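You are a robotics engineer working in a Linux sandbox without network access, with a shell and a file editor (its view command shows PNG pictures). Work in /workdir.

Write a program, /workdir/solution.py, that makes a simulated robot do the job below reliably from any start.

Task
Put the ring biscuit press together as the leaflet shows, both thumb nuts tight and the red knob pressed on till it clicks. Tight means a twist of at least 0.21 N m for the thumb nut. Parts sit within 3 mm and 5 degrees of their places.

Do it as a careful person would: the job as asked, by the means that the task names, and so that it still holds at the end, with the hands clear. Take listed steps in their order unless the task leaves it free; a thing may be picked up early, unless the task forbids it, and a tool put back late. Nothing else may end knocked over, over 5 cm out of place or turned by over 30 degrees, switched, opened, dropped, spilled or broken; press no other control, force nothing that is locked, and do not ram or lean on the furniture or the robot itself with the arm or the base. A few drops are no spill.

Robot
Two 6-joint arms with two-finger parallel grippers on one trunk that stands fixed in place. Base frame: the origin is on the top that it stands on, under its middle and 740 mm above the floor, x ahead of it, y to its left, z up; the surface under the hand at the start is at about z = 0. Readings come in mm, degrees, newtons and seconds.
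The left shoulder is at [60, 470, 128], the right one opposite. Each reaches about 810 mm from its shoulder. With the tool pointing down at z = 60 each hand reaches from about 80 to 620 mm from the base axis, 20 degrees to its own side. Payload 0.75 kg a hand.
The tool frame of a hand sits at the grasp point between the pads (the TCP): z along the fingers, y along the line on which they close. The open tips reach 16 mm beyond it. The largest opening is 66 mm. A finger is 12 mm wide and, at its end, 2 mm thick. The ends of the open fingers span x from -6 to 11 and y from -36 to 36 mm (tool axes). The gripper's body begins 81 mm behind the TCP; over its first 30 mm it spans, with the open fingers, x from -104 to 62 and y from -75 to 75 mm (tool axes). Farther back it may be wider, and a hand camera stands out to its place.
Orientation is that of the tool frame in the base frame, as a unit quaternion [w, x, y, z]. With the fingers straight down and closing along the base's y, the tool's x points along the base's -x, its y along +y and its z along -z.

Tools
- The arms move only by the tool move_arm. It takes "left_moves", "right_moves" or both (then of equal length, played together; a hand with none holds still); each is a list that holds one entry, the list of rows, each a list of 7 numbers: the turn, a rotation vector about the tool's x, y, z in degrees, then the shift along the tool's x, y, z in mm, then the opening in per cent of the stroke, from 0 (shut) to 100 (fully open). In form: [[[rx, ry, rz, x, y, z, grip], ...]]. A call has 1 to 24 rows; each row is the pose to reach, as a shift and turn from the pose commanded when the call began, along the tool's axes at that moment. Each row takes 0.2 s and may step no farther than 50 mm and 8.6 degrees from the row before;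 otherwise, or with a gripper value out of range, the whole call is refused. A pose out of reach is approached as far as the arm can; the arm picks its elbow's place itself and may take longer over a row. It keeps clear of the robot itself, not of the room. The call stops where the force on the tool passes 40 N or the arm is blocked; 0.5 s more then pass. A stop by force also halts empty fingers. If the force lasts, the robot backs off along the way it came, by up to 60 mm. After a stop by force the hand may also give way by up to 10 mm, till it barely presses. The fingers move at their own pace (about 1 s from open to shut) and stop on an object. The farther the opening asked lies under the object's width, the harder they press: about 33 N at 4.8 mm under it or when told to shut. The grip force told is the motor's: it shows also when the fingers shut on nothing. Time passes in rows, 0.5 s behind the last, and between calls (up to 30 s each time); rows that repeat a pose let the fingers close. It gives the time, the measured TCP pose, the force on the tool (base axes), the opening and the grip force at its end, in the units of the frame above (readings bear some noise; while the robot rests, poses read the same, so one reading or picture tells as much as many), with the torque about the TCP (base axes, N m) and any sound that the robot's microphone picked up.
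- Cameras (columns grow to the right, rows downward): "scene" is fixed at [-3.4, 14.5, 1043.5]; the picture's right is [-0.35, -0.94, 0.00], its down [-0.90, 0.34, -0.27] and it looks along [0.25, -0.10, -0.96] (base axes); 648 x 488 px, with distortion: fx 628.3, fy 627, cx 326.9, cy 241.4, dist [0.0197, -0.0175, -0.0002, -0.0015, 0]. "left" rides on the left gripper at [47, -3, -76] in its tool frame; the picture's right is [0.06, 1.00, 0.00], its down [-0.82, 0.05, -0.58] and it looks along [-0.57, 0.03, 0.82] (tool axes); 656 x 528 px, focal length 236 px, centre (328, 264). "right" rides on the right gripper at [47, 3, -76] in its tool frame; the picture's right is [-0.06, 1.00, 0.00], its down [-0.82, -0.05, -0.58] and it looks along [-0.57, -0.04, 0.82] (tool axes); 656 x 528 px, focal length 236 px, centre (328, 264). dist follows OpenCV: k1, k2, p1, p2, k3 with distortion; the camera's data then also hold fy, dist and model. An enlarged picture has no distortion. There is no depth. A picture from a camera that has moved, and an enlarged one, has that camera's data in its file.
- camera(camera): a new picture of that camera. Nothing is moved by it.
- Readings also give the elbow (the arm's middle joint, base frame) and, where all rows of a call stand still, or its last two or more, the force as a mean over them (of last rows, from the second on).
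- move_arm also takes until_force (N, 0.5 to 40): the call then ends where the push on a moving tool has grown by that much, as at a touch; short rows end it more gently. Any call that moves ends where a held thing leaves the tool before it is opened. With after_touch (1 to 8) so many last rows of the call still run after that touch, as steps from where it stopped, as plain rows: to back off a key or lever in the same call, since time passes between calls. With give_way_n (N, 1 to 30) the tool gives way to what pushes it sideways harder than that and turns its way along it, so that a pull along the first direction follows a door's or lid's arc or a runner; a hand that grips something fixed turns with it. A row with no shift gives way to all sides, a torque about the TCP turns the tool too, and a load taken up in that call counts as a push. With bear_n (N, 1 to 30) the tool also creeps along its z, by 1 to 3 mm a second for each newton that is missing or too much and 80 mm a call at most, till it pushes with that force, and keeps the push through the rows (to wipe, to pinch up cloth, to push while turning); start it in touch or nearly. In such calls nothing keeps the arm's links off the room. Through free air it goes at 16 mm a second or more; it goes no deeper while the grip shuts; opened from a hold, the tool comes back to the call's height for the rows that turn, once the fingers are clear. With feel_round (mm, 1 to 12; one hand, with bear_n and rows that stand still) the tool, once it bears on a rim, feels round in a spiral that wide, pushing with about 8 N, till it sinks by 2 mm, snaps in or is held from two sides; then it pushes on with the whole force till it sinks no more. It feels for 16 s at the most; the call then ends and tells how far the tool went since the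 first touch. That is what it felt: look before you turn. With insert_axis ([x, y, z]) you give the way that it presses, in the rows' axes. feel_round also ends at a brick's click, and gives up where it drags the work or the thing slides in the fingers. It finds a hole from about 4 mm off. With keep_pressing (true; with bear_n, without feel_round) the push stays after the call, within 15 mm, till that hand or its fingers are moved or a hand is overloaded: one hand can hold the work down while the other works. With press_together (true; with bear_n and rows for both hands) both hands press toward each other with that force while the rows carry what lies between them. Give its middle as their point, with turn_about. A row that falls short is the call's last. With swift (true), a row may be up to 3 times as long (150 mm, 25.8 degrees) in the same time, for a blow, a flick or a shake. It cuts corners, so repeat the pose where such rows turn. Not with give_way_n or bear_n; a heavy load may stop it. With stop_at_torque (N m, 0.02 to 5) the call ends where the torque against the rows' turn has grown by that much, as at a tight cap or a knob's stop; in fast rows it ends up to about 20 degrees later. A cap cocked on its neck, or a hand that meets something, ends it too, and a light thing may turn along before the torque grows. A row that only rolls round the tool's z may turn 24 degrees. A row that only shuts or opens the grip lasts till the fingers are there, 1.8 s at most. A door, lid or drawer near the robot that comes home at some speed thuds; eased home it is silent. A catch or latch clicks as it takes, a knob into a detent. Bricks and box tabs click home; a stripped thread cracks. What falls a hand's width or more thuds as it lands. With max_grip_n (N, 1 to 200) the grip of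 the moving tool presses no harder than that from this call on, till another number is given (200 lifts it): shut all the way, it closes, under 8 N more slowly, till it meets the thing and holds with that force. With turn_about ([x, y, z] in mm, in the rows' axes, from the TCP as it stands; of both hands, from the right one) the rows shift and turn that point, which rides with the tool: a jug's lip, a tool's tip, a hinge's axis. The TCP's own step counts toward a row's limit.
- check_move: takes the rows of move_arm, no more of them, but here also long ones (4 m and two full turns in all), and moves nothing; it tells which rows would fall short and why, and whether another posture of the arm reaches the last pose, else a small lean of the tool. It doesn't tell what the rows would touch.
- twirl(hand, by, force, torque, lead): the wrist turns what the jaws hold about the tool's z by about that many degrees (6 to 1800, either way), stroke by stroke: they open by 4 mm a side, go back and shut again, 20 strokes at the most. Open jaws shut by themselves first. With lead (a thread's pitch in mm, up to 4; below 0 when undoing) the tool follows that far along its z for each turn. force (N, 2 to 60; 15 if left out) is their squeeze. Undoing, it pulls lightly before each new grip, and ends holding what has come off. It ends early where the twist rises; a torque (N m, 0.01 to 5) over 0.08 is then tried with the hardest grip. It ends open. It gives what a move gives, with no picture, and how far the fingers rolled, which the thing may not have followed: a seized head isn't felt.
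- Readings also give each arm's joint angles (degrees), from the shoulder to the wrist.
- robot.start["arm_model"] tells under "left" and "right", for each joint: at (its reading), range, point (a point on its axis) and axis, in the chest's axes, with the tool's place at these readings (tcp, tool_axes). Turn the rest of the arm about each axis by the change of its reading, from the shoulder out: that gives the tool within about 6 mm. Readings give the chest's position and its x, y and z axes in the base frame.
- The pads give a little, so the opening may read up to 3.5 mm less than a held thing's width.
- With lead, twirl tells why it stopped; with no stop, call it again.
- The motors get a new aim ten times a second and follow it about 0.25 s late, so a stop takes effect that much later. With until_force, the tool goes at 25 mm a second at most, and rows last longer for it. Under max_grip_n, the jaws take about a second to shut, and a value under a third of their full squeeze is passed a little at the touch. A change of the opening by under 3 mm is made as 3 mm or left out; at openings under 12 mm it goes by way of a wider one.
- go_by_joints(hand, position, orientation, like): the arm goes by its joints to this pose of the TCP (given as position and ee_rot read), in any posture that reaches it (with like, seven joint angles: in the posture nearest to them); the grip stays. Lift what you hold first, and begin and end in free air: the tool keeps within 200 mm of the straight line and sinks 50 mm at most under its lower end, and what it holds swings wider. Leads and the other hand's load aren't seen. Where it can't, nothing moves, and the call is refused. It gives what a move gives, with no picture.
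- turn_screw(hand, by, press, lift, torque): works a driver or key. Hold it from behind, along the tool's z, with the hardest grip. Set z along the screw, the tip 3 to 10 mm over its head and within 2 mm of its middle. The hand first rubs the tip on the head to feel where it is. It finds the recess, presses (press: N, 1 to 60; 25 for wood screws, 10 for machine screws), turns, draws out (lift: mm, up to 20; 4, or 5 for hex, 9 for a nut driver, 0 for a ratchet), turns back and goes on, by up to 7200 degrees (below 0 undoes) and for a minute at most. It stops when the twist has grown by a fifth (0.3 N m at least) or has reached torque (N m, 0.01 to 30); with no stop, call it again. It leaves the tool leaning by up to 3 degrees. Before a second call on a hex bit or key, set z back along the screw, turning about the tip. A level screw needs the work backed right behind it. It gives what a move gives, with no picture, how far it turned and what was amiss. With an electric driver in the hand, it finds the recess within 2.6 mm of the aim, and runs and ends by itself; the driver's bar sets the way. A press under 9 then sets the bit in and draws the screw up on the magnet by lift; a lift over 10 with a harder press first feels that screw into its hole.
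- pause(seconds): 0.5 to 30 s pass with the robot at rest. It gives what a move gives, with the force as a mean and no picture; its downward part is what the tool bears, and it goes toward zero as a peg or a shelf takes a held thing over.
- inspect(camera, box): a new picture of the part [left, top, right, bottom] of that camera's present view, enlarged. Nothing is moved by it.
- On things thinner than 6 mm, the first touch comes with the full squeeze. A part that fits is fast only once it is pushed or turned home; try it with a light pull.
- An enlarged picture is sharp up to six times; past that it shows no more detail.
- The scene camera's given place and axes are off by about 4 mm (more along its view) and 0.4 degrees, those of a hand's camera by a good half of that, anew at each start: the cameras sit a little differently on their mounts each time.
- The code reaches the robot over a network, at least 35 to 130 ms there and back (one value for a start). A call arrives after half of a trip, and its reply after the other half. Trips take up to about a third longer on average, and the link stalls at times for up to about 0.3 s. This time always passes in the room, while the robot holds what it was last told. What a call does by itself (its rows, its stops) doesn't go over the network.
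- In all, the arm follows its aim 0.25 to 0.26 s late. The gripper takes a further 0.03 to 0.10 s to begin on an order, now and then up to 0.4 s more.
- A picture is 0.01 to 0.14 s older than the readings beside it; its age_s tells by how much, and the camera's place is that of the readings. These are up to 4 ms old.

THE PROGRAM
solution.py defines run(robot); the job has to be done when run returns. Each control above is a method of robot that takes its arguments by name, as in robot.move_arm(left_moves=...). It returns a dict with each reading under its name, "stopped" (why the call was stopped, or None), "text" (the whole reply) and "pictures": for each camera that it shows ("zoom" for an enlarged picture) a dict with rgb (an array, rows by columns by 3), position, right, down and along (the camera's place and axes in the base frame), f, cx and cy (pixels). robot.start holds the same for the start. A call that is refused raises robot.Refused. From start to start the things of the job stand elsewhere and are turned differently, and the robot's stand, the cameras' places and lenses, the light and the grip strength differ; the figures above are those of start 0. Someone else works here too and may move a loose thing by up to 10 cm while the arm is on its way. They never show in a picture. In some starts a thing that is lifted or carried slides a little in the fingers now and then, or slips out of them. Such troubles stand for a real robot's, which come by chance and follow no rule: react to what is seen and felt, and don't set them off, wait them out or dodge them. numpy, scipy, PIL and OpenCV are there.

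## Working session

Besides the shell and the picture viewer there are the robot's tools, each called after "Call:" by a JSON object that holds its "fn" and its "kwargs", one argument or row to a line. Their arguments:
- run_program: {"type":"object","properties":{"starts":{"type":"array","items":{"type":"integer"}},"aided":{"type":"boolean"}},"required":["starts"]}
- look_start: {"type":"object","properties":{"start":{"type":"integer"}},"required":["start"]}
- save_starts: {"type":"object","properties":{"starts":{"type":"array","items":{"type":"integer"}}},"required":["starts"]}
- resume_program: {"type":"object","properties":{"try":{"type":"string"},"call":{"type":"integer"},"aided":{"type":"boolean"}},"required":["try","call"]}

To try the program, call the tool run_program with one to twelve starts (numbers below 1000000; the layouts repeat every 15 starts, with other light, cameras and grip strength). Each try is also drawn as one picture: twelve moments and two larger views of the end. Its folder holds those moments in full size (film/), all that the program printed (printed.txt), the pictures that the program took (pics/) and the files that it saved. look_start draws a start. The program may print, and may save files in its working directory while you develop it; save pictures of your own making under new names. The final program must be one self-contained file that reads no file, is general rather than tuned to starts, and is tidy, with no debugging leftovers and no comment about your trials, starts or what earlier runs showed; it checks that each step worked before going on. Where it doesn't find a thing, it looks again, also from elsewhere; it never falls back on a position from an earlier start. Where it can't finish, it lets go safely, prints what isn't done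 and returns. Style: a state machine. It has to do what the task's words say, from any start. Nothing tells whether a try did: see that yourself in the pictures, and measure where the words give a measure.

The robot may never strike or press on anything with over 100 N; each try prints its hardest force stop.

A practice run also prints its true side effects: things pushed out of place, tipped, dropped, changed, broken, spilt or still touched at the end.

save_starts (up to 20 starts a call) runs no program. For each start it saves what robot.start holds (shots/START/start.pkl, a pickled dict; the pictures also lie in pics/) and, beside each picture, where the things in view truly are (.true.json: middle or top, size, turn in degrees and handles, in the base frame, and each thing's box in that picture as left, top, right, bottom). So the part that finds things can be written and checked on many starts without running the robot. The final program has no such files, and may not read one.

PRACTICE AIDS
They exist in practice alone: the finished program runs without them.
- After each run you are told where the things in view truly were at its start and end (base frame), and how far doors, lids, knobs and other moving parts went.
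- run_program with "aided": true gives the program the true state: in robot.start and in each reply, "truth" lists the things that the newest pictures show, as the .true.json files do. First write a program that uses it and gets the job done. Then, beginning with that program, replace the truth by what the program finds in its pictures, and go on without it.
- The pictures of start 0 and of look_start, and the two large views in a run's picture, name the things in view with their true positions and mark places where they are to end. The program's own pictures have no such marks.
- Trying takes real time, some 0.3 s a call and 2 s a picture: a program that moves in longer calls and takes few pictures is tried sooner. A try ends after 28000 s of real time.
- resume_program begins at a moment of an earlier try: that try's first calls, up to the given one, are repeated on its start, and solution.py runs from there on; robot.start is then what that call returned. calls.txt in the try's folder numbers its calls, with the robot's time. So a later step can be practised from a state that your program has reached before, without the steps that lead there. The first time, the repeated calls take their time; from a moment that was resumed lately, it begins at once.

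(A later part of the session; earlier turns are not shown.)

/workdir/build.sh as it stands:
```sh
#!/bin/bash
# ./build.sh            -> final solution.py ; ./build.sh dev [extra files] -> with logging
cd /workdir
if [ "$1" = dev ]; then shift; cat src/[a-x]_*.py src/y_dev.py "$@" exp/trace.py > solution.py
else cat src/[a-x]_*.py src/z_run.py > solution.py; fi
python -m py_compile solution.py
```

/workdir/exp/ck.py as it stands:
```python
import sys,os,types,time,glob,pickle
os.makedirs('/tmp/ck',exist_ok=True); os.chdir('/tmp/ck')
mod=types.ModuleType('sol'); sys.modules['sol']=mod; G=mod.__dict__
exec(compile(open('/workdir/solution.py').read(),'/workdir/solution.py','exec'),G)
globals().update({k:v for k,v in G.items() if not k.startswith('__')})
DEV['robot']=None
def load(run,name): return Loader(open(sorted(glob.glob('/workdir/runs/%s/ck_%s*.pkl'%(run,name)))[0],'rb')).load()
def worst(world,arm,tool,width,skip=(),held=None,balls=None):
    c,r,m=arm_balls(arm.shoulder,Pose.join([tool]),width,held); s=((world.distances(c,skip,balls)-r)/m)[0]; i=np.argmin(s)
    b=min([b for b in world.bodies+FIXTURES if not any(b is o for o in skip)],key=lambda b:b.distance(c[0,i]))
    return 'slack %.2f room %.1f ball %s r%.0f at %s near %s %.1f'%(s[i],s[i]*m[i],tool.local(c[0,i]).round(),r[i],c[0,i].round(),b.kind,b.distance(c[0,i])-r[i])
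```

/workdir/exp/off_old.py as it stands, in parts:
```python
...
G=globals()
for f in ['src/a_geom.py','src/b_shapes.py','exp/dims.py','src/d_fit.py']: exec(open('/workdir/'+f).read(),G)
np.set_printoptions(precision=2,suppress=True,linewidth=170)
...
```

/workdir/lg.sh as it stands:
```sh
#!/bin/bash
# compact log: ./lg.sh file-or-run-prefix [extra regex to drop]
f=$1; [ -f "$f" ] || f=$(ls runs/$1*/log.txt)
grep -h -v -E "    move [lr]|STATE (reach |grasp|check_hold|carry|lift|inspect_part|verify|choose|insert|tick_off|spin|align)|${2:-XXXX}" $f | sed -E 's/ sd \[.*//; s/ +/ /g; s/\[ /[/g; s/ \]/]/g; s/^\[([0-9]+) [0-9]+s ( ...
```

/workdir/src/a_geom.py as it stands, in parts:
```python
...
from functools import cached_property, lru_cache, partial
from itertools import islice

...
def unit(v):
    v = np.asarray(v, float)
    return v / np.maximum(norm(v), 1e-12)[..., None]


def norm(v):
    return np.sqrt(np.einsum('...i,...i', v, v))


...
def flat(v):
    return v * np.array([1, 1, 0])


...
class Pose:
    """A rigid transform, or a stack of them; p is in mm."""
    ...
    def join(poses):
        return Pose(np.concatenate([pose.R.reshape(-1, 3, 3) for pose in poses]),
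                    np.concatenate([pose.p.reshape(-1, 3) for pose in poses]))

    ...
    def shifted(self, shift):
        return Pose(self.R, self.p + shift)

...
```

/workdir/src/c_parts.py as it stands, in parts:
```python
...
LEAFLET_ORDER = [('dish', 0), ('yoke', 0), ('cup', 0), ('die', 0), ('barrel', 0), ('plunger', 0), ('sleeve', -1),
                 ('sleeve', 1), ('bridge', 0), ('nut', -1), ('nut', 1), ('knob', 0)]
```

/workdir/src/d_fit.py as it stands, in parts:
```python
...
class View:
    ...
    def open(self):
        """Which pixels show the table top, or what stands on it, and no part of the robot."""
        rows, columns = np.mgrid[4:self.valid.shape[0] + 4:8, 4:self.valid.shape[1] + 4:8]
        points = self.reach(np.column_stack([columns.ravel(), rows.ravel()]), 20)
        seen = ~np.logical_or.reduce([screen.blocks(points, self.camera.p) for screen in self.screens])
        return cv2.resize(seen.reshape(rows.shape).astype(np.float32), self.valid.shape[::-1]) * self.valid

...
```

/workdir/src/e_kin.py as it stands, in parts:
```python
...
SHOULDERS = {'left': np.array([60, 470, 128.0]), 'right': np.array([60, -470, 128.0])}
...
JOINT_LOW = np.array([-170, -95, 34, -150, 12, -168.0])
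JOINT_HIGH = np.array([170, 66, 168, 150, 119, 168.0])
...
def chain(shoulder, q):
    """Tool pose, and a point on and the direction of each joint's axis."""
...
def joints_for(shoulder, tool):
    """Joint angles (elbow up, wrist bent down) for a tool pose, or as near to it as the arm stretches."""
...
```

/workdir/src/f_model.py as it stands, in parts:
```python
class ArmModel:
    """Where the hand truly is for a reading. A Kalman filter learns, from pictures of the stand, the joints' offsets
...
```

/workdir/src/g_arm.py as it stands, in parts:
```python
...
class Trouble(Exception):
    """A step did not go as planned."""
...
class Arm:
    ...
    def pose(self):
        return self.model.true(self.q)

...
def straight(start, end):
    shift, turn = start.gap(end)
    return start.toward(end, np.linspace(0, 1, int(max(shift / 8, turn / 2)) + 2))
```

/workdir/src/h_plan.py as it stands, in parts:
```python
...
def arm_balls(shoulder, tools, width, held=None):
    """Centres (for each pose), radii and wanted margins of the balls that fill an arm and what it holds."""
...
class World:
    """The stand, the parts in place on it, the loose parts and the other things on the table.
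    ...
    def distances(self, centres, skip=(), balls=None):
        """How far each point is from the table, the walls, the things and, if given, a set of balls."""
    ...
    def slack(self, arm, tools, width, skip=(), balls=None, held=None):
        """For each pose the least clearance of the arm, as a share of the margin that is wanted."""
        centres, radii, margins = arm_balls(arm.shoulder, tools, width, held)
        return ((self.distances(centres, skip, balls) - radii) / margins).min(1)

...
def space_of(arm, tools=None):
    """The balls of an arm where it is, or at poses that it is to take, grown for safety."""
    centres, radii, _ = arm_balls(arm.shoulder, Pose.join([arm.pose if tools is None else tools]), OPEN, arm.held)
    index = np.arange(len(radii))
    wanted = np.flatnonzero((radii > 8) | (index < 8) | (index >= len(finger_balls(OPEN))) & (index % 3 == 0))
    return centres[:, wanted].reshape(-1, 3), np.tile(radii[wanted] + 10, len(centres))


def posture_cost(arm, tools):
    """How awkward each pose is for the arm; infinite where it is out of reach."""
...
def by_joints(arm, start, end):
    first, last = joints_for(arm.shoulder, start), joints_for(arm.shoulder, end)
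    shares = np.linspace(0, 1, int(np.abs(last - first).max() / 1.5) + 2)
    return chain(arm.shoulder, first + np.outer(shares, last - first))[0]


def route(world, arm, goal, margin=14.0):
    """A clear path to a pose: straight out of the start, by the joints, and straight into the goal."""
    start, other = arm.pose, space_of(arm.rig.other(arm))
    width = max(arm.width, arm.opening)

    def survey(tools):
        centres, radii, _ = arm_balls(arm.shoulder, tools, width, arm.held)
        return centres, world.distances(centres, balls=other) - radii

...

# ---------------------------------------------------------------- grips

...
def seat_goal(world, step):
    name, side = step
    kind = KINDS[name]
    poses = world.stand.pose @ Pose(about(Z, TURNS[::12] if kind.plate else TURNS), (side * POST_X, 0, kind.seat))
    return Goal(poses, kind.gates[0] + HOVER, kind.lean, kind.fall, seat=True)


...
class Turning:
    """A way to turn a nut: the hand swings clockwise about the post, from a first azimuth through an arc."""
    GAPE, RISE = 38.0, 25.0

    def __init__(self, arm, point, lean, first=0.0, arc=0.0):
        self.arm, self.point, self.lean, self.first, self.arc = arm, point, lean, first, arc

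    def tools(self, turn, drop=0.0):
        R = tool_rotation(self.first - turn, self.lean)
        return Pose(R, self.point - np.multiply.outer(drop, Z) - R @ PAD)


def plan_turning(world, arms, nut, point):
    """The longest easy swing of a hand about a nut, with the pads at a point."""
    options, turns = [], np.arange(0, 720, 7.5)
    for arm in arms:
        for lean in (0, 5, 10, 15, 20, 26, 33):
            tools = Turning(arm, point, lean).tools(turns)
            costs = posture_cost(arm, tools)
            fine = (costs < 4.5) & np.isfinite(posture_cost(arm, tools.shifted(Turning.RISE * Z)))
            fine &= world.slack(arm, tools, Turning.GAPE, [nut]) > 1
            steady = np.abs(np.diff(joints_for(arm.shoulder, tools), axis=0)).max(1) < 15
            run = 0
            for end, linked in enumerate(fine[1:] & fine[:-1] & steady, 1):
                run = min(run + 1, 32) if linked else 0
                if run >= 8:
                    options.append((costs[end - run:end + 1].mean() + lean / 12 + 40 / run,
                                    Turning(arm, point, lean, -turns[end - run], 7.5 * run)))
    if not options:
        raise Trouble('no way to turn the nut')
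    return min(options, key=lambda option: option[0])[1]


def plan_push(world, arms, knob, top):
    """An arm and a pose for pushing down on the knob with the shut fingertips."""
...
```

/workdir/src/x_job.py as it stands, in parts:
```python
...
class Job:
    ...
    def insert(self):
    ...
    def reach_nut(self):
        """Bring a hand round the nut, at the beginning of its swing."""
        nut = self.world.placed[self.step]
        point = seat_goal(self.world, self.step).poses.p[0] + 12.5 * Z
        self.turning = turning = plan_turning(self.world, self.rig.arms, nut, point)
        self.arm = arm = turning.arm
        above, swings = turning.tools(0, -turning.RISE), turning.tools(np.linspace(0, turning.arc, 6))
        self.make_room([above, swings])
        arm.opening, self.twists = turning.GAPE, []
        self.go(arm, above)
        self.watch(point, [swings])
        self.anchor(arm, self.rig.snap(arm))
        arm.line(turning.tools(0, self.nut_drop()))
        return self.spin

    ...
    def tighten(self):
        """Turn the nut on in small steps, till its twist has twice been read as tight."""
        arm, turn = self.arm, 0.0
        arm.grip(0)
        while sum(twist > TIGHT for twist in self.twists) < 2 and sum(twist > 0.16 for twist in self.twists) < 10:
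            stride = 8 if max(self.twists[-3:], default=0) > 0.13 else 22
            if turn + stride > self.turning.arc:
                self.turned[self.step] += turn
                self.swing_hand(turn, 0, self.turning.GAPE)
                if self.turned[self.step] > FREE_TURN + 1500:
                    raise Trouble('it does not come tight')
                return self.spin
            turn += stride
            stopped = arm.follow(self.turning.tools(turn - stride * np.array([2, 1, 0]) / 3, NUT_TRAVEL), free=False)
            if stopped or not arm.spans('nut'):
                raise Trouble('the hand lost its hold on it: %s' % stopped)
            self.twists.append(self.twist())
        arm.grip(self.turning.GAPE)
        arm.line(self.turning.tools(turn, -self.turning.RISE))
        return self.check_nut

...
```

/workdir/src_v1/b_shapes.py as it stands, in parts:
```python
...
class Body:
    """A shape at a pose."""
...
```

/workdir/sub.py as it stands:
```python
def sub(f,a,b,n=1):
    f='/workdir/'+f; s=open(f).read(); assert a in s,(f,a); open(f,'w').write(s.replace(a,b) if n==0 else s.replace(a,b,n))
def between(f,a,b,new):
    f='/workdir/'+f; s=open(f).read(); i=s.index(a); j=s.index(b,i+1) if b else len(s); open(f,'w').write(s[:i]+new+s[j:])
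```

```bash
cd /workdir && export OMP_NUM_THREADS=1 OPENBLAS_NUM_THREADS=1 && python - <<'EOF'
from sub import *
between('src/h_plan.py',"def route(","# ---------------------------------------------------------------- grips",'''def route(world, arm, goal):
    """A clear path to a pose: straight out of the start, by the joints, and straight into the goal."""
    start, other = arm.pose, space_of(arm.rig.other(arm))
    width = max(arm.width, arm.opening)

    def survey(tools):
        centres, radii, _ = arm_balls(arm.shoulder, tools, width, arm.held)
        return centres, world.distances(centres, balls=other) - radii

    end_centres, end_room = survey(Pose.join([start, goal]))

    def clear(path, margin=14.0):
        q = joints_for(arm.shoulder, path)
        low, high = np.minimum(JOINT_LOW, q[[0, -1]].min(0)) - 4, np.maximum(JOINT_HIGH, q[[0, -1]].max(0)) + 4
        if np.any((q < low) | (q > high)) or np.abs(np.diff(q, axis=0)).max() > 20:
            return False
        centres, room = survey(path[::2])
        wanted = (end_room[:, None] - 1.5 + 0.12 * norm(centres - end_centres[:, None])).min(0)
        return np.all(room >= np.minimum(wanted, margin))

    def exits(pose):
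        """Ends of straight ways out of a pose, each with a cost; a narrow way costs more."""
        back = unit(flat(-pose.axis) + 1e-3 * flat(arm.shoulder - pose.p))
        shifts = [40 * Z, 90 * Z, 160 * Z, -60 * pose.axis, -130 * pose.axis, 70 * back, 130 * back + 30 * Z]
        ways = [straight(pose, pose.shifted(shift)) for shift in shifts]
        return [(pose, 0)] + [(way[-1], norm(way.p[-1] - pose.p) + 400 * (not clear(way))) for way in ways
                              if np.isfinite(posture_cost(arm, way[-1])) and clear(way, 6.0)]

    pairs = sorted(((first + norm(a.p - b.p) + last, [a, b]) for (a, first), (b, last)
                    in product(exits(start), exits(goal))), key=lambda pair: pair[0])
    random = np.random.default_rng(0)
    trials = [stops for _, stops in pairs]
    for k in range(240):
        a, b = trials[random.integers(len(pairs))]
        middle = (joints_for(arm.shoulder, a) + joints_for(arm.shoulder, b)) / 2
        middle += [0, -12, 0, 0, 0, 0] + random.normal(size=6) * np.array([8, 8, 10, 15, 15, 20]) * (1 + k / 100)
        trials.append([a, chain(arm.shoulder, np.clip(middle, JOINT_LOW, JOINT_HIGH))[0], b])
    for stops in trials:
        legs = [by_joints(arm, a, b) for a, b in zip(stops, stops[1:])]
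        if all(clear(leg) for leg in legs):
            return Pose.join([straight(start, stops[0]), *legs, straight(stops[-1], goal)])
    raise Trouble('no clear way for the %s arm' % arm.side)


''')
sub('src/a_geom.py',"from itertools import islice","from itertools import islice, product")
EOF
./build.sh dev;  (MOCKD=a timeout 570 python exp/mock.py 0 4 6 2 > /tmp/ma.txt 2>&1 & MOCKD=b timeout 570 python exp/mock.py 12 10 1 3 > /tmp/mb.txt 2>&1; wait); cat /tmp/ma.txt /tmp/mb.txt | grep -v "A nut\|put together"; grep -h -E "START|TROUBLE|ASIDE|FAULT|set_aside|GO_BY" /tmp/mocka/log.txt /tmp/mockb/log.txt | cut -c1-200
```

```text
Trouble at the nut: no way to turn the nut
Trouble at the nut: no way to turn the nut
Trouble at the nut: no way to turn the nut
Trouble at the nut: no way to turn the nut
Trouble at the nut: no way to turn the nut
Trouble at the nut: no way to turn the nut
Trouble at the nut: no way to turn the nut
Not done: nut, knob.
start 0 sim 478 pics 203 calls 428 cpu 64 done 10
start 4 sim 569 pics 105 calls 351 cpu 65 done 12
start 6 sim 540 pics 108 calls 361 cpu 60 done 12
start 2 sim 589 pics 107 calls 380 cpu 73 done 12
start 12 sim 542 pics 108 calls 354 cpu 58 done 12
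start 10 sim 595 pics 109 calls 386 cpu 100 done 12
start 1 sim 620 pics 208 calls 472 cpu 69 done 12
start 3 sim 566 pics 105 calls 368 cpu 57 done 12
[0 0s 0] START 0
[21 12s 6]   plan plunger [371. -97.  23.] tilt 84 right ASIDE tilt 0 cost 3.1 pad [ 0.  0. 75.] lean 83 pick q [ 52.  35.  76.  -1.  70. -41.] put q [  49.   36.  104.   65.  100. -144.] at [ 135. -1
[324 468s 56] TROUBLE reach_nut no way to turn the nut
[343 478s 58] TROUBLE reach_nut no way to turn the nut
[360 478s 59] TROUBLE reach_nut no way to turn the nut
[377 478s 61] TROUBLE reach_nut no way to turn the nut
[394 478s 62] TROUBLE reach_nut no way to turn the nut
[411 478s 63] TROUBLE reach_nut no way to turn the nut
[428 478s 65] TROUBLE reach_nut no way to turn the nut
[0 478s 65] START 4
[0 569s 132] START 6
[0 540s 193] START 2
[333 506s 260]   plan knob [ 432. -234.   16.] tilt 176 right ASIDE tilt 95 cost 5.7 pad [ 0.  0. 19.] lean 128 pick q [  14.   42.   81.   42.   88. -138.] put q [18. 39. 75. 17. 93. 30.] at [ 450.4 
[0 0s 0] START 12
[0 542s 59] START 10
[276 415s 146]   plan nut [398. 226.  14.] tilt 91 left ASIDE tilt 90 cost 1.6 pad [ 0.  0. 12.] lean 90 pick q [-35.  23.  99.  -1.  59. -35.] put q [-70.   5. 126.  -0.  48.   5.] at [162.93 192.73 
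[0 595s 161] START 1
[0 620s 231] START 3
```

```bash
cd /workdir && export OMP_NUM_THREADS=1 OPENBLAS_NUM_THREADS=1 && grep -h -E "START|turning" /tmp/mocka/log.txt /tmp/mockb/log.txt | cut -c1-200; cat > /tmp/t1.py <<'EOF'
import sys; sys.path.insert(0,'/workdir/exp')
from ck import *
class A: pass
arms=[]
for s,p in SHOULDERS.items():
    a=A(); a.side=s; a.shoulder=p; a.model=ArmModel(p); arms.append(a)
for n in range(15):
    B=[Body(k,Pose(R,p)) for k,R,p in pickle.load(open(f'/workdir/worlds/{n}.pkl','rb'))]
    w=World(); w.stand=[b for b in B if b.kind=='stand'][0]; w.others=[b for b in B if b.kind in('board','leaflet')]
    for step in LEAFLET_ORDER[:-1]: w.placed[step]=Body(step[0],seat_goal(w,step).poses[0])
    out=[]
    for side in(-1,1):
        step=('nut',side); point=seat_goal(w,step).poses.p[0]+12.5*Z; nut=w.placed[step]
        try: t=plan_turning(w,arms,nut,point); out.append('%s %s lean %d arc %d minq2 %.0f'%(point[:2].round(),t.arm.side,t.lean,t.arc,joints_for(t.arm.shoulder,t.tools(np.linspace(0,t.arc,20)))[:,2].min()))
        except Trouble:
            out.append('%s NONE'%point[:2].round())
            turns=np.arange(0,360,15.)
            for a in arms:
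                for lean in (10,20,33,45):
                    T=Turning(a,point,lean).tools(turns)
                    print(a.side,lean,'q2',joints_for(a.shoulder,T)[:,2].round().astype(int)); print('    cost',np.minimum(posture_cost(a,T),99).round().astype(int),'\n    slack',w.slack(a,T,38,[nut]).round().astype(int))
    print(n,out)
EOF
python /tmp/t1.py
```

```text
[0 0s 0] START 0
[266 374s 51]   turning right lean 5 first -225.0 arc 142.5
[0 478s 65] START 4
[246 358s 119]   turning left lean 0 first -307.5 arc 240.0
[298 466s 126]   turning right lean 0 first -180.0 arc 240.0
[0 569s 132] START 6
[245 328s 179]   turning left lean 0 first -292.5 arc 240.0
[296 428s 186]   turning left lean 15 first -352.5 arc 142.5
[0 540s 193] START 2
[241 330s 237]   turning left lean 0 first -307.5 arc 240.0
[294 438s 245]   turning right lean 10 first -240.0 arc 135.0
[0 0s 0] START 12
[251 345s 47]   turning left lean 0 first -300.0 arc 240.0
[302 442s 54]   turning right lean 0 first -172.5 arc 240.0
[0 542s 59] START 10
[251 357s 105]   turning left lean 0 first -292.5 arc 240.0
[319 483s 155]   turning right lean 15 first -232.5 arc 135.0
[0 595s 161] START 1
[371 427s 219]   turning left lean 0 first -307.5 arc 240.0
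[420 520s 226]   turning right lean 0 first -180.0 arc 240.0
[0 620s 231] START 3
[246 343s 275]   turning left lean 20 first -352.5 arc 127.5
[312 454s 281]   turning left lean 0 first -307.5 arc 240.0
left 10 q2 [22 22 22 22 22 22 22 22 22 22 22 22 22 22 22 22 22 22 22 22 22 22 22 22]
    cost [99 99 99 99 99 99 99 99 99 99 99 99 99 99 99 99 99 99 99 99 99 99 99 99] 
    slack [5 5 4 3 3 3 3 3 4 5 5 5 5 5 5 5 4 3 3 3 3 3 4 5]
left 20 q2 [22 22 22 25 26 22 22 22 22 22 22 22 22 22 22 22 22 22 22 22 22 22 22 22]
    cost [99 99 99 99 99 99 99 99 99 99 99 99 99 99 99 99 99 99 99 99 99 99 99 99] 
    slack [4 4 3 2 2 2 3 4 5 5 5 5 5 5 5 5 5 4 4 3 2 1 2 3]
left 33 q2 [26 45 54 59 59 56 47 32 22 22 22 22 22 22 22 22 22 22 22 22 22 22 22 22]
    cost [99  0  0  0  0  0  0 99 99 99 99 99 99 99 99 99 99 99 99 99 99 99 99 99] 
    slack [3 2 1 0 1 2 4 5 5 5 5 5 5 5 4 4 4 4 4 3 1 0 0 1]
left 45 q2 [47 62 71 76 76 72 64 51 22 22 22 22 22 22 22 22 22 22 22 22 22 22 22 22]
    cost [ 0  0  0  0  0  0  0  0 99 99 99 99 99 99 99 99 99 99 99 99 99 99 99 99] 
    slack [ 2  1 -1 -2  1  2  4  6  5  5  4  4  4  4  4  4  3  3  3  3  1 -1 -2  0]
right 10 q2 [22 22 22 22 22 22 22 22 22 22 22 22 22 22 22 22 22 22 22 22 22 22 22 22]
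    cost [99 99 99 99 99 99 99 99 99 99 99 99 99 99 99 99 99 99 99 99 99 99 99 99] 
    slack [5 5 4 3 3 3 3 3 4 5 5 5 5 6 6 5 4 3 3 3 3 3 4 5]
right 20 q2 [29 22 22 22 22 22 22 22 22 22 22 22 22 22 22 22 22 27 39 46 49 49 46 40]
    cost [99 99 99 99 99 99 99 99 99 99 99 99 99 99 99 99 99 99  1  0  0  0  0  1] 
    slack [4 4 3 2 2 2 3 4 5 5 5 5 5 5 5 5 5 4 4 3 2 1 2 3]
right 33 q2 [51 33 22 22 22 22 22 22 22 22 22 22 22 22 22 22 31 49 60 67 70 70 67 61]
    cost [ 0 99 99 99 99 99 99 99 99 99 99 99 99 99 99 99 99  0  0  0  0  0  0  0] 
    slack [3 2 1 0 1 2 4 5 5 5 5 5 5 5 5 5 6 5 4 3 1 0 0 1]
right 45 q2 [63 46 22 22 22 22 22 22 22 22 22 22 22 22 22 22 44 62 73 81 85 85 82 74]
    cost [ 0  0 99 99 99 99 99 99 99 99 99 99 99 99 99 99  1  0  0  0  0  0  0  0] 
    slack [ 2  1 -1 -2  1  2  3  2  3  4  4  4  4  4  5  5  7  7  5  3  1 -1 -2  0]
0 ['[291. -13.] right lean 5 arc 142 minq2 44', '[415. -19.] NONE']
1 ['[256.  18.] left lean 0 arc 240 minq2 51', '[ 258. -106.] right lean 0 arc 240 minq2 79']
2 ['[264.  40.] left lean 0 arc 240 minq2 58', '[356. -42.] right lean 10 arc 135 minq2 44']
3 ['[374.  34.] left lean 20 arc 127 minq2 45', '[250.  40.] left lean 0 arc 240 minq2 60']
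4 ['[257.  32.] left lean 0 arc 240 minq2 56', '[257. -92.] right lean 0 arc 240 minq2 75']
5 ['[306. 124.] left lean 0 arc 240 minq2 76', '[308.   0.] left lean 15 arc 120 minq2 45']
6 ['[307. 132.] left lean 0 arc 240 minq2 77', '[307.   8.] left lean 15 arc 142 minq2 44']
7 ['[312.  88.] left lean 0 arc 240 minq2 65', '[314. -36.] right lean 0 arc 240 minq2 45']
8 ['[389.  86.] left lean 5 arc 195 minq2 44', '[399. -38.] right lean 20 arc 105 minq2 46']
9 ['[415.  71.] left lean 15 arc 112 minq2 46', '[375. -47.] right lean 15 arc 135 minq2 44']
10 ['[318. 113.] left lean 0 arc 240 minq2 71', '[316. -11.] right lean 15 arc 135 minq2 46']
11 ['[256. 104.] left lean 0 arc 240 minq2 78', '[266. -20.] right lean 0 arc 240 minq2 49']
12 ['[265.  76.] left lean 0 arc 240 minq2 70', '[267. -48.] right lean 0 arc 240 minq2 60']
13 ['[417.  52.] left lean 20 arc 105 minq2 44', '[299.  92.] left lean 0 arc 240 minq2 69']
14 ['[307.  82.] left lean 0 arc 240 minq2 64', '[307. -42.] right lean 0 arc 240 minq2 50']
```

```bash
cd /workdir && export OMP_NUM_THREADS=1 OPENBLAS_NUM_THREADS=1 && python - <<'EOF'
from sub import *
sub('src/h_plan.py',"    GAPE, RISE = 38.0, 25.0\n","    GAPE, DRAWN_BACK = 38.0, Pose(p=-27 * Z)\n")
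sub('src/h_plan.py',"tools.shifted(Turning.RISE * Z)","tools @ Turning.DRAWN_BACK")
sub('src/x_job.py',"turning.tools(0, -turning.RISE), turning","turning.tools(0) @ turning.DRAWN_BACK, turning")
sub('src/x_job.py',"self.turning.tools(turn, -self.turning.RISE)","self.turning.tools(turn) @ Turning.DRAWN_BACK")
EOF
./build.sh dev; python /tmp/t1.py
```

```text
0 ['[291. -13.] right lean 5 arc 142 minq2 44', '[415. -19.] right lean 20 arc 75 minq2 39']
1 ['[256.  18.] left lean 0 arc 240 minq2 51', '[ 258. -106.] right lean 0 arc 240 minq2 79']
2 ['[264.  40.] left lean 0 arc 240 minq2 58', '[356. -42.] right lean 10 arc 135 minq2 44']
3 ['[374.  34.] left lean 15 arc 112 minq2 44', '[250.  40.] left lean 0 arc 240 minq2 60']
4 ['[257.  32.] left lean 0 arc 240 minq2 56', '[257. -92.] right lean 0 arc 240 minq2 75']
5 ['[306. 124.] left lean 0 arc 240 minq2 76', '[308.   0.] left lean 15 arc 127 minq2 44']
6 ['[307. 132.] left lean 0 arc 240 minq2 77', '[307.   8.] left lean 15 arc 142 minq2 44']
7 ['[312.  88.] left lean 0 arc 240 minq2 65', '[314. -36.] right lean 0 arc 240 minq2 45']
8 ['[389.  86.] left lean 5 arc 187 minq2 45', '[399. -38.] right lean 20 arc 112 minq2 42']
9 ['[415.  71.] left lean 15 arc 120 minq2 43', '[375. -47.] right lean 15 arc 135 minq2 44']
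10 ['[318. 113.] left lean 0 arc 240 minq2 71', '[316. -11.] right lean 10 arc 120 minq2 44']
11 ['[256. 104.] left lean 0 arc 240 minq2 78', '[266. -20.] right lean 0 arc 240 minq2 49']
12 ['[265.  76.] left lean 0 arc 240 minq2 70', '[267. -48.] right lean 0 arc 240 minq2 60']
13 ['[417.  52.] left lean 20 arc 112 minq2 43', '[299.  92.] left lean 0 arc 240 minq2 69']
14 ['[307.  82.] left lean 0 arc 240 minq2 64', '[307. -42.] right lean 0 arc 240 minq2 50']
```

```bash
cd /workdir && export OMP_NUM_THREADS=1 OPENBLAS_NUM_THREADS=1 && python - <<'EOF'
from sub import *
between('src/h_plan.py',"def plan_turning(","def plan_push(",'''def plan_turning(world, arms, nut, point):
    """A long and easy swing of a hand about a nut, with the pads at a point."""
    options, turns = [], np.arange(0, 720, 7.5)
    for arm, lean in product(arms, (0, 5, 10, 15, 19, 23, 27, 33)):
        tools = Turning(arm, point, lean).tools(turns)
        slack = world.slack(arm, tools, Turning.GAPE, [nut])
        costs = posture_cost(arm, tools) + 8 * np.maximum(1.3 - slack, 0) ** 2
        fine = (costs < 6) & np.isfinite(posture_cost(arm, tools @ Turning.DRAWN_BACK))
        fine[1:] &= np.abs(np.diff(joints_for(arm.shoulder, tools), axis=0)).max(1) < 15
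        for first, steps in product(range(48), range(5, 33)):
            swept = slice(first, first + steps + 1)
            if fine[swept].all():
                options.append((costs[swept].mean() + 0.15 * costs[swept].max() + lean / 12 + 50 / steps,
                                Turning(arm, point, lean, -turns[first], 7.5 * steps)))
    if not options:
        raise Trouble('no way to turn the nut')
    return min(options, key=lambda option: option[0])[1]


''')
EOF
./build.sh dev; sed -i "s/minq2 %.0f'%(/minq2 %.0f slack %.1f'%(/; s/\[:,2\].min()))/[:,2].min(),w.slack(t.arm,t.tools(np.linspace(0,t.arc,20)),38,[nut]).min()))/" /tmp/t1.py; time python /tmp/t1.py; python - <<'EOF'
import pickle
for n in (0,3,5,9,13):
    s=pickle.load(open(f'/workdir/shots/{n}/start.pkl','rb')); print(n,s['chest position'],[s['arm_model'][h]['joints'][0]['point'] if 'joints' in s['arm_model'][h] else list(s['arm_model'][h]) for h in('left','right')])
EOF
```

```text
0 ['[291. -13.] right lean 5 arc 142 minq2 44 slack 2.8', '[415. -19.] right lean 23 arc 90 minq2 41 slack 1.1']
1 ['[256.  18.] left lean 0 arc 240 minq2 51 slack 2.5', '[ 258. -106.] right lean 0 arc 240 minq2 79 slack 2.6']
2 ['[264.  40.] left lean 0 arc 240 minq2 58 slack 2.6', '[356. -42.] right lean 10 arc 135 minq2 44 slack 2.5']
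3 ['[374.  34.] left lean 19 arc 127 minq2 44 slack 1.6', '[250.  40.] left lean 0 arc 240 minq2 60 slack 2.7']
4 ['[257.  32.] left lean 0 arc 240 minq2 56 slack 2.6', '[257. -92.] right lean 0 arc 240 minq2 75 slack 2.5']
5 ['[306. 124.] left lean 0 arc 240 minq2 76 slack 2.6', '[308.   0.] left lean 15 arc 127 minq2 44 slack 2.1']
6 ['[307. 132.] left lean 0 arc 240 minq2 77 slack 2.6', '[307.   8.] left lean 15 arc 142 minq2 44 slack 2.1']
7 ['[312.  88.] left lean 0 arc 240 minq2 65 slack 2.5', '[314. -36.] right lean 0 arc 240 minq2 45 slack 2.6']
8 ['[389.  86.] left lean 5 arc 187 minq2 45 slack 2.9', '[399. -38.] right lean 23 arc 120 minq2 45 slack 2.8']
9 ['[415.  71.] left lean 15 arc 120 minq2 43 slack 2.1', '[375. -47.] right lean 15 arc 135 minq2 44 slack 3.5']
10 ['[318. 113.] left lean 0 arc 240 minq2 71 slack 2.6', '[316. -11.] right lean 10 arc 120 minq2 44 slack 3.3']
11 ['[256. 104.] left lean 0 arc 240 minq2 78 slack 2.6', '[266. -20.] right lean 0 arc 240 minq2 49 slack 2.6']
12 ['[265.  76.] left lean 0 arc 240 minq2 70 slack 2.5', '[267. -48.] right lean 0 arc 240 minq2 60 slack 2.6']
13 ['[417.  52.] left lean 19 arc 112 minq2 42 slack 1.6', '[299.  92.] left lean 0 arc 240 minq2 69 slack 2.6']
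14 ['[307.  82.] left lean 0 arc 240 minq2 64 slack 2.5', '[307. -42.] right lean 0 arc 240 minq2 50 slack 2.5']
0 [0.1, 0.1, 127.9] [['at', 'range', 'point', 'axis', 'slides', 'tcp', 'tool_axes'], ['at', 'range', 'point', 'axis', 'slides', 'tcp', 'tool_axes']]
3 [0.1, 0.0, 128.1] [['at', 'range', 'point', 'axis', 'slides', 'tcp', 'tool_axes'], ['at', 'range', 'point', 'axis', 'slides', 'tcp', 'tool_axes']]
5 [-0.0, 0.1, 128.1] [['at', 'range', 'point', 'axis', 'slides', 'tcp', 'tool_axes'], ['at', 'range', 'point', 'axis', 'slides', 'tcp', 'tool_axes']]
9 [0.1, 0.1, 128.0] [['at', 'range', 'point', 'axis', 'slides', 'tcp', 'tool_axes'], ['at', 'range', 'point', 'axis', 'slides', 'tcp', 'tool_axes']]
13 [0.2, 0.1, 128.1] [['at', 'range', 'point', 'axis', 'slides', 'tcp', 'tool_axes'], ['at', 'range', 'point', 'axis', 'slides', 'tcp', 'tool_axes']]
real	0m34.371s
user	0m31.689s
sys	0m2.609s
```

```bash
cd /workdir && ./build.sh dev
```

```text
(no output)
```

Call:
{"fn": "run_program", "kwargs": {
  "starts": [30,31,32,33],
  "aided": true
}}

```text
start 30: the program ran to its end; ended at 1009 s after 530 calls; force stops 0; side effects: none; picture: runs/021_start30/film.png
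truly, at the start (base frame, mm): press stand middle [353.0, -17.0, 100.0], turned -3.0 degrees; catch dish middle [232.0, -221.0, 17.0], turned -88.0 degrees; wide yoke middle [213.0, 261.0, 13.0], turned -80.0 degrees; die cup middle [235.0, -301.0, 20.0], turned -88.0 degrees; ring die middle [238.0, -371.0, 23.0], turned -88.0 degrees; dough barrel middle [403.0, -260.0, 52.0], turned 73.0 degrees; plunger middle [371.0, -97.0, 23.0], turned -6.0 degrees; spacer sleeve middle [364.0, 267.0, 51.0], turned -89.0 degrees; spacer sleeve middle [365.0, 207.0, 51.0], turned -89.0 degrees; narrow bridge middle [300.0, 206.0, 14.0], turned -89.0 degrees; thumb nut middle [431.0, 219.0, 8.0], turned -6.0 degrees; thumb nut middle [395.0, 108.0, 16.0], turned 163.0 degrees; palm knob middle [391.0, -370.0, 24.0], turned -174.0 degrees; peg board middle [290.0, 191.0, 14.0], turned -89.0 degrees; press leaflet middle [577.0, -30.0, 133.0], turned -90.0 degrees; draining board middle [295.0, -288.0, 8.0], turned -88.0 degrees
truly, at the end (base frame, mm): press stand middle [354.0, -17.0, 100.0], turned -3.0 degrees; catch dish middle [354.0, -17.0, 28.0], turned 13.0 degrees; wide yoke middle [353.0, -17.0, 80.0], turned 177.0 degrees; die cup middle [354.0, -17.0, 83.0], turned 13.0 degrees; dough barrel middle [354.0, -17.0, 124.0], turned 77.0 degrees; plunger middle [354.0, -17.0, 169.0], turned 8.0 degrees; spacer sleeve middle [416.0, -20.0, 127.0], turned -108.0 degrees; spacer sleeve middle [292.0, -14.0, 127.0], turned -81.0 degrees; narrow bridge middle [353.0, -17.0, 176.0], turned -2.0 degrees; thumb nut middle [416.0, -20.0, 190.0], turned -26.0 degrees; thumb nut middle [292.0, -14.0, 190.0], turned 69.0 degrees; palm knob middle [354.0, -18.0, 237.0], turned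 -122.0 degrees; tea towel middle [320.0, -577.0, 22.0], its own corners [[342.0, -492.0, 1.0], [265.0, -600.0, 1.0], [273.0, -662.0, 15.0], [410.0, -521.0, 1.0]], 23% lying open; draining board middle [295.0, -288.0, 8.0], turned -88.0 degrees; peg board middle [290.0, 191.0, 14.0], turned -89.0 degrees
A nut is tight: the twist was read as 0.38 N m.
A nut is tight: the twist was read as 0.37 N m.
The press is put together.

start 31: the program ran to its end; ended at 1362 s after 957 calls; force stops 0; side effects: none; picture: runs/021_start31/film.png
truly, at the start (base frame, mm): press stand middle [257.0, -44.0, 100.0], turned -89.0 degrees; catch dish middle [161.0, -202.0, 17.0], turned 75.0 degrees; wide yoke middle [135.0, 232.0, 11.0], turned 104.0 degrees; die cup middle [188.0, -290.0, 20.0], turned -87.0 degrees; ring die middle [191.0, -360.0, 23.0], turned -87.0 degrees; dough barrel middle [345.0, -284.0, 52.0], turned -178.0 degrees; plunger middle [420.0, -185.0, 49.0], turned 88.0 degrees; spacer sleeve middle [332.0, 295.0, 51.0], turned -90.0 degrees; spacer sleeve middle [332.0, 235.0, 51.0], turned -90.0 degrees; narrow bridge middle [249.0, 224.0, 14.0], turned -88.0 degrees; thumb nut middle [381.0, 197.0, 8.0], turned -101.0 degrees; thumb nut middle [373.0, 96.0, 8.0], turned 105.0 degrees; palm knob middle [270.0, -358.0, 24.0], turned -132.0 degrees; press leaflet middle [531.0, -28.0, 133.0], turned -91.0 degrees; peg board middle [257.0, 220.0, 14.0], turned -90.0 degrees; draining board middle [247.0, -276.0, 8.0], turned -87.0 degrees
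truly, at the end (base frame, mm): press stand middle [257.0, -44.0, 100.0], turned -89.0 degrees; catch dish middle [257.0, -44.0, 28.0], turned 92.0 degrees; wide yoke middle [257.0, -44.0, 80.0], turned -89.0 degrees; die cup middle [258.0, -43.0, 90.0], turned -12.0 degrees; ring die middle [191.0, -360.0, 23.0], turned -87.0 degrees; dough barrel middle [345.0, -284.0, 52.0], turned -178.0 degrees; plunger middle [420.0, -185.0, 49.0], turned 88.0 degrees; spacer sleeve middle [332.0, 295.0, 51.0], turned -90.0 degrees; spacer sleeve middle [332.0, 235.0, 51.0], turned -90.0 degrees; narrow bridge middle [249.0, 224.0, 14.0], turned -88.0 degrees; thumb nut middle [381.0, 197.0, 8.0], turned -101.0 degrees; thumb nut middle [373.0, 96.0, 8.0], turned 105.0 degrees; palm knob middle [270.0, -358.0, 24.0], turned -132.0 degrees; draining board middle [247.0, -276.0, 8.0], turned -87.0 degrees; tea towel middle [270.0, -577.0, 22.0], its own corners [[292.0, -492.0, 1.0], [215.0, -600.0, 1.0], [223.0, -662.0, 15.0], [360.0, -521.0, 1.0]], 23% lying open; peg board middle [257.0, 220.0, 14.0], turned -90.0 degrees
Trouble at the cup: the cup is not where it seemed to be
Trouble at the cup: it is not found, or not to be had
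Trouble at the cup: it is not found, or not to be had
Trouble at the cup: it is not found, or not to be had
Trouble at the cup: it is not found, or not to be had
Trouble at the cup: it is not found, or not to be had
Trouble at the cup: it is not found, or not to be had
Not done: cup, die, barrel, plunger, sleeve, sleeve, bridge, nut, nut, knob.

start 32: the program ran to its end; ended at 1113 s after 538 calls; force stops 0; side effects: none; picture: runs/021_start32/film.png
truly, at the start (base frame, mm): press stand middle [310.0, -1.0, 100.0], turned -42.0 degrees; catch dish middle [64.0, -160.0, 9.0], turned 71.0 degrees; wide yoke middle [180.0, 209.0, 13.0], turned 92.0 degrees; die cup middle [197.0, -240.0, 20.0], turned -90.0 degrees; ring die middle [197.0, -310.0, 23.0], turned -90.0 degrees; dough barrel middle [353.0, -146.0, 52.0], turned 155.0 degrees; plunger middle [293.0, -246.0, 72.0], turned -61.0 degrees; spacer sleeve middle [332.0, 345.0, 51.0], turned -90.0 degrees; spacer sleeve middle [332.0, 285.0, 51.0], turned -90.0 degrees; narrow bridge middle [267.0, 285.0, 14.0], turned -90.0 degrees; thumb nut middle [275.0, 167.0, 16.0], turned 23.0 degrees; thumb nut middle [362.0, 170.0, 16.0], turned -31.0 degrees; palm knob middle [432.0, -235.0, 16.0], turned 93.0 degrees; draining board middle [257.0, -230.0, 8.0], turned -90.0 degrees; press leaflet middle [527.0, 20.0, 133.0], turned -90.0 degrees; peg board middle [257.0, 270.0, 14.0], turned -90.0 degrees
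truly, at the end (base frame, mm): press stand middle [310.0, -1.0, 100.0], turned -42.0 degrees; catch dish middle [311.0, -1.0, 28.0], turned 94.0 degrees; wide yoke middle [309.0, -1.0, 80.0], turned -42.0 degrees; die cup middle [309.0, -1.0, 83.0], turned 141.0 degrees; ring die middle [310.0, 7.0, 92.0], turned -172.0 degrees; dough barrel middle [130.0, 82.0, 44.0], turned 139.0 degrees; plunger middle [293.0, -246.0, 72.0], turned -61.0 degrees; spacer sleeve middle [332.0, 345.0, 51.0], turned -90.0 degrees; spacer sleeve middle [332.0, 285.0, 51.0], turned -90.0 degrees; narrow bridge middle [267.0, 285.0, 14.0], turned -90.0 degrees; thumb nut middle [275.0, 167.0, 16.0], turned 23.0 degrees; thumb nut middle [375.0, 193.0, 12.0], turned 35.0 degrees; palm knob middle [432.0, -235.0, 16.0], turned 93.0 degrees; tea towel middle [270.0, -527.0, 22.0], its own corners [[292.0, -442.0, 1.0], [215.0, -550.0, 1.0], [223.0, -612.0, 15.0], [360.0, -471.0, 1.0]], 23% lying open; peg board middle [257.0, 270.0, 14.0], turned -90.0 degrees; draining board middle [257.0, -230.0, 8.0], turned -90.0 degrees
Trouble at the barrel: it has left the fingers
Trouble at the barrel: it does not go in
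Trouble at the barrel: it does not go in
Trouble at the barrel: it does not go in
Trouble at the barrel: it does not go in
Trouble at the barrel: it does not go in
Trouble at the barrel: it does not go in
Not done: barrel, plunger, sleeve, sleeve, bridge, nut, nut, knob.

start 33: the program ran to its end; ended at 807 s after 434 calls; force stops 0; side effects: none; picture: runs/021_start33/film.png
truly, at the start (base frame, mm): press stand middle [312.0, 37.0, 100.0], turned 177.0 degrees; catch dish middle [197.0, -160.0, 17.0], turned -90.0 degrees; wide yoke middle [136.0, 306.0, 13.0], turned 28.0 degrees; die cup middle [197.0, -240.0, 20.0], turned -90.0 degrees; ring die middle [197.0, -310.0, 23.0], turned -90.0 degrees; dough barrel middle [420.0, -242.0, 20.0], turned 92.0 degrees; plunger middle [307.0, -174.0, 72.0], turned 71.0 degrees; spacer sleeve middle [324.0, 331.0, 51.0], turned -97.0 degrees; spacer sleeve middle [317.0, 271.0, 51.0], turned -97.0 degrees; narrow bridge middle [252.0, 279.0, 14.0], turned -97.0 degrees; thumb nut middle [386.0, 201.0, 8.0], turned -23.0 degrees; thumb nut middle [361.0, 265.0, 9.0], turned -31.0 degrees; palm knob middle [391.0, -172.0, 19.0], turned -177.0 degrees; press leaflet middle [532.0, 29.0, 133.0], turned -90.0 degrees; draining board middle [257.0, -230.0, 8.0], turned -90.0 degrees; peg board middle [240.0, 266.0, 14.0], turned -97.0 degrees
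truly, at the end (base frame, mm): press stand middle [312.0, 37.0, 100.0], turned 177.0 degrees; catch dish middle [312.0, 37.0, 28.0], turned -7.0 degrees; wide yoke middle [312.0, 38.0, 80.0], turned -3.0 degrees; die cup middle [313.0, 38.0, 82.0], turned -117.0 degrees; dough barrel middle [313.0, 38.0, 124.0], turned 166.0 degrees; plunger middle [313.0, 37.0, 169.0], turned 87.0 degrees; spacer sleeve middle [250.0, 41.0, 127.0], turned -116.0 degrees; spacer sleeve middle [374.0, 33.0, 127.0], turned -118.0 degrees; narrow bridge middle [312.0, 37.0, 176.0], turned -4.0 degrees; thumb nut middle [374.0, 34.0, 190.0], turned -145.0 degrees; thumb nut middle [250.0, 41.0, 190.0], turned -113.0 degrees; palm knob middle [313.0, 37.0, 237.0], turned -47.0 degrees; tea towel middle [270.0, -527.0, 22.0], its own corners [[292.0, -442.0, 1.0], [215.0, -550.0, 1.0], [223.0, -612.0, 15.0], [360.0, -471.0, 1.0]], 23% lying open; peg board middle [240.0, 266.0, 14.0], turned -97.0 degrees; draining board middle [257.0, -230.0, 8.0], turned -90.0 degrees
A nut is tight: the twist was read as 0.40 N m.
A nut is tight: the twist was read as 0.47 N m.
The press is put together.
```

```bash
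cd /workdir && W=260 ./lg.sh 021_start31 "find |XXX" | head -60
```

```text
0 0 STATE rise ('dish', 0)
2 3 STATE survey ('dish', 0)
21 44 fit f002_survey_stand ['left'] score 0.69 n 324 shift [-17.92 4.66 -3.44] turn [0.89 -1.27 -0.55]
21 46 fit f003_survey_stand ['right'] score 0.75 n 371 shift [-38.39 7.3 1.4] turn [-0.09 1.32 2.09]
21 273 world: stand [276 -52 100] tilt 0; knob [289 -366 24] tilt 1 (e20 t0); cup [207 -298 22] tilt 1 (e21 t0); yoke [154 228 12] tilt 8 (e20 t8); bridge [266 218 15] tilt 1 (e18 t0); dish [180 -211 19] tilt 1 (e22 t0); plunger [442 -194 50] tilt 56 (e23 t56)
21 275 STATE search ('dish', 0)
21 280 plan dish [180 -211 19] tilt 1 right seat cost 2.3 pad [0 0 17] lean 52 pick q [97 15 130 -51 72 146] put q [83 28 104 -64 61 122] at [276.16 -52.32 19]
25 311 fit f005_inspect_part_dish ['right'] score 0.75 n 566 shift [-6.92 11.9 -2.92] turn [0.98 0.97 -0.01]
25 311 truth [161.0, -202.0, 17.0] tilt 0 yaw 75.0 mine-truth [12.4 2.47 -0.86] tilt 0.8
25 311 weigh dish [173 -200 16] tilt 1 q 0.74 g 5.8
31 325 fit f006_check_hold_dish ['right'] score 0.75 n 426 shift [1.9 1.21 0.36] turn [0.15 -0.08 -0.13]
31 325 truth [160.0, -201.0, 64.0] tilt 1 yaw 74.0 mine-truth [14.31 1.61 0.08] tilt 0.6
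31 325 in hand: pad [-0.38 -1.69 18.03] axis [-0.79 -0 -0.61]
35 340 fit f007_align_stand ['right'] score 0.77 n 410 shift [-2.21 9.1 -0.91] turn [0.05 0.65 0.13]
35 341 fit f008_align_stand ['left'] score 0.71 n 454 shift [-6.01 3.99 -10.61] turn [-0.04 0.54 1.41]
35 341 fit f007_align_dish ['right', 'left'] score 0.82 n 262 shift [-0.11 -0.09 -0.03] turn [-0.01 0 0.01]
35 341 truth [258.0, -54.0, 46.0] tilt 1 yaw 92.0 mine-truth [18.98 -8.11 0.02] tilt 0.5
35 341 in hand: pad [-0.27 -1.6 18.06] axis [-0.79 -0 -0.61]
40 351 gate 4 offset [0 0 0] height 0.3 True
44 357 fit f009_verify_stand ['right'] score 0.81 n 438 shift [0.18 0.37 0.58] turn [0 0.06 -0.2]
44 357 fit f010_verify_stand ['left'] score 0.75 n 555 shift [0.09 -0.31 0.01] turn [-0.25 -0.02 0.04]
44 358 fit f009_verify_dish ['right', 'left'] score 0.87 n 251 shift [-0.43 0.44 -0.06] turn [-0.12 -0.23 0]
44 358 truth [257.0, -44.0, 28.0] tilt 0 yaw 92.0 mine-truth [18.73 -7.88 -0.06] tilt 0.3
44 358 placed [0.43 0.39 18.94] tilt 0.3
44 359 plan yoke [154 228 12] tilt 8 left seat cost 6.0 pad [0 0 11.05] lean 15 pick q [-75 5 128 9 60 -5] put q [-65 34 67 -7 66 -154] at [276.16 -52.32 75]
47 368 fit f012_inspect_part_yoke ['left'] score 0.78 n 439 shift [-4.46 -5.67 -1.32] turn [0.99 -0.07 -0.04]
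47 368 truth [135.0, 232.0, 11.0] tilt 8 yaw 104.0 mine-truth [14.72 -9.82 -0.31] tilt 8.1
47 368 weigh yoke [150 222 11] tilt 8 q 0.74 g 2.2
53 382 fit f013_check_hold_yoke ['left'] score 0.71 n 423 shift [0.21 0.25 -1.12] turn [-0.46 0.17 0.07]
53 382 truth [134.0, 235.0, 58.0] tilt 8 yaw 103.0 mine-truth [14.79 -10.22 -0.71] tilt 7.8
53 383 in hand: pad [0.14 -0.11 12.31] axis [0.27 0.01 -0.96]
60 419 fit f014_align_stand ['left'] score 0.66 n 272 shift [-0.9 2.93 -3.33] turn [0.47 0.12 0.1]
60 420 fit f015_align_stand ['right'] score 0.80 n 784 shift [0.93 2.41 0.3] turn [0.25 -0.07 0.06]
60 421 fit f014_align_yoke ['left', 'right'] score 0.53 n 614 shift [0.65 -0.31 2.6] turn [-0.4 0.78 0.81]
60 421 truth [254.0, -44.0, 220.0] tilt 0 yaw -90.0 mine-truth [19.99 -8.16 0.38] tilt 0.8
60 422 fit f014_align_yoke ['left', 'right'] score 0.59 n 618 shift [1.3 -0.32 2.65] turn [-0.45 0.68 -0.14]
60 422 truth [254.0, -44.0, 220.0] tilt 0 yaw -90.0 mine-truth [20.65 -8.18 0.43] tilt 0.7
60 422 in hand: pad [0.49 1.15 9.64] axis [0.26 -0.01 -0.97]
64 431 gate 125 offset [0 0 0] height 118.2 True
69 445 gate 107 offset [0 0 0] height 106.4 False
72 451 fit f016_align_stand ['left'] score 0.65 n 308 shift [-0.17 0.16 -1.19] turn [-0.04 -0.03 0.09]
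72 451 fit f017_align_stand ['right'] score 0.82 n 780 shift [0.25 0.07 -0.13] turn [-0.02 -0.01 -0.02]
72 452 fit f016_align_yoke ['left', 'right'] score 0.64 n 613 shift [-0.34 0.3 -1.07] turn [0.68 0.29 -0]
72 452 truth [256.0, -42.0, 196.0] tilt 1 yaw -89.0 mine-truth [19.39 -8.65 0.08] tilt 0.3
72 452 in hand: pad [0.19 0.82 10.72] axis [0.27 -0.01 -0.96]
76 474 gate 107 offset [0 0 0] height 102.8 True
81 485 fit f018_verify_stand ['left'] score 0.79 n 346 shift [-0.13 -0.1 -0.36] turn [-0.05 0.03 0.05]
81 485 fit f019_verify_stand ['right'] score 0.77 n 701 shift [0.08 0.12 0.13] turn [-0.02 0.14 0.04]
81 486 fit f018_verify_yoke ['left', 'right'] score 0.80 n 577 shift [0.17 0.09 0.15] turn [-0.06 1.2 -0.03]
81 486 truth [257.0, -44.0, 80.0] tilt 0 yaw -89.0 mine-truth [19.33 -8.23 0.15] tilt 1.2
81 486 placed [0.09 -0.07 75.15] tilt 1.2
81 487 plan cup [207 -298 22] tilt 1 right seat cost 0.8 pad [0 0 24.5] lean 0 pick q [50 -11 141 -1 51 8] put q [63 25 78 -0 77 1] at [276.16 -52.32 71]
84 497 fit f021_inspect_part_cup ['right'] score 0.69 n 662 shift [-0.78 2.34 -4.31] turn [1.36 0.5 -0]
84 497 truth [188.0, -290.0, 20.0] tilt 0 yaw -87.0 mine-truth [18.12 -6.01 -2.48] tilt 0.2
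84 497 weigh cup [206 -296 18] tilt 0 q 0.62 g 4.5
90 511 fit f022_check_hold_cup ['right'] score 0.59 n 809 shift [-1.58 0.64 0.73] turn [-0.45 0.07 -0]
90 511 truth [186.0, -290.0, 69.0] tilt 0 yaw -88.0 mine-truth [18.22 -7.17 -1.34] tilt 0.4
90 511 in hand: pad [0.76 -1.54 24.34] axis [-0.01 0.01 -1]
97 547 fit f023_align_stand ['right'] score 0.82 n 392 shift [-3.17 0.11 -3.06] turn [0.4 0.24 0.07]
97 547 fit f024_align_stand ['left'] score 0.65 n 777 shift [0.44 1.55 -1.06] turn [-0.24 -0.51 0.24]
```

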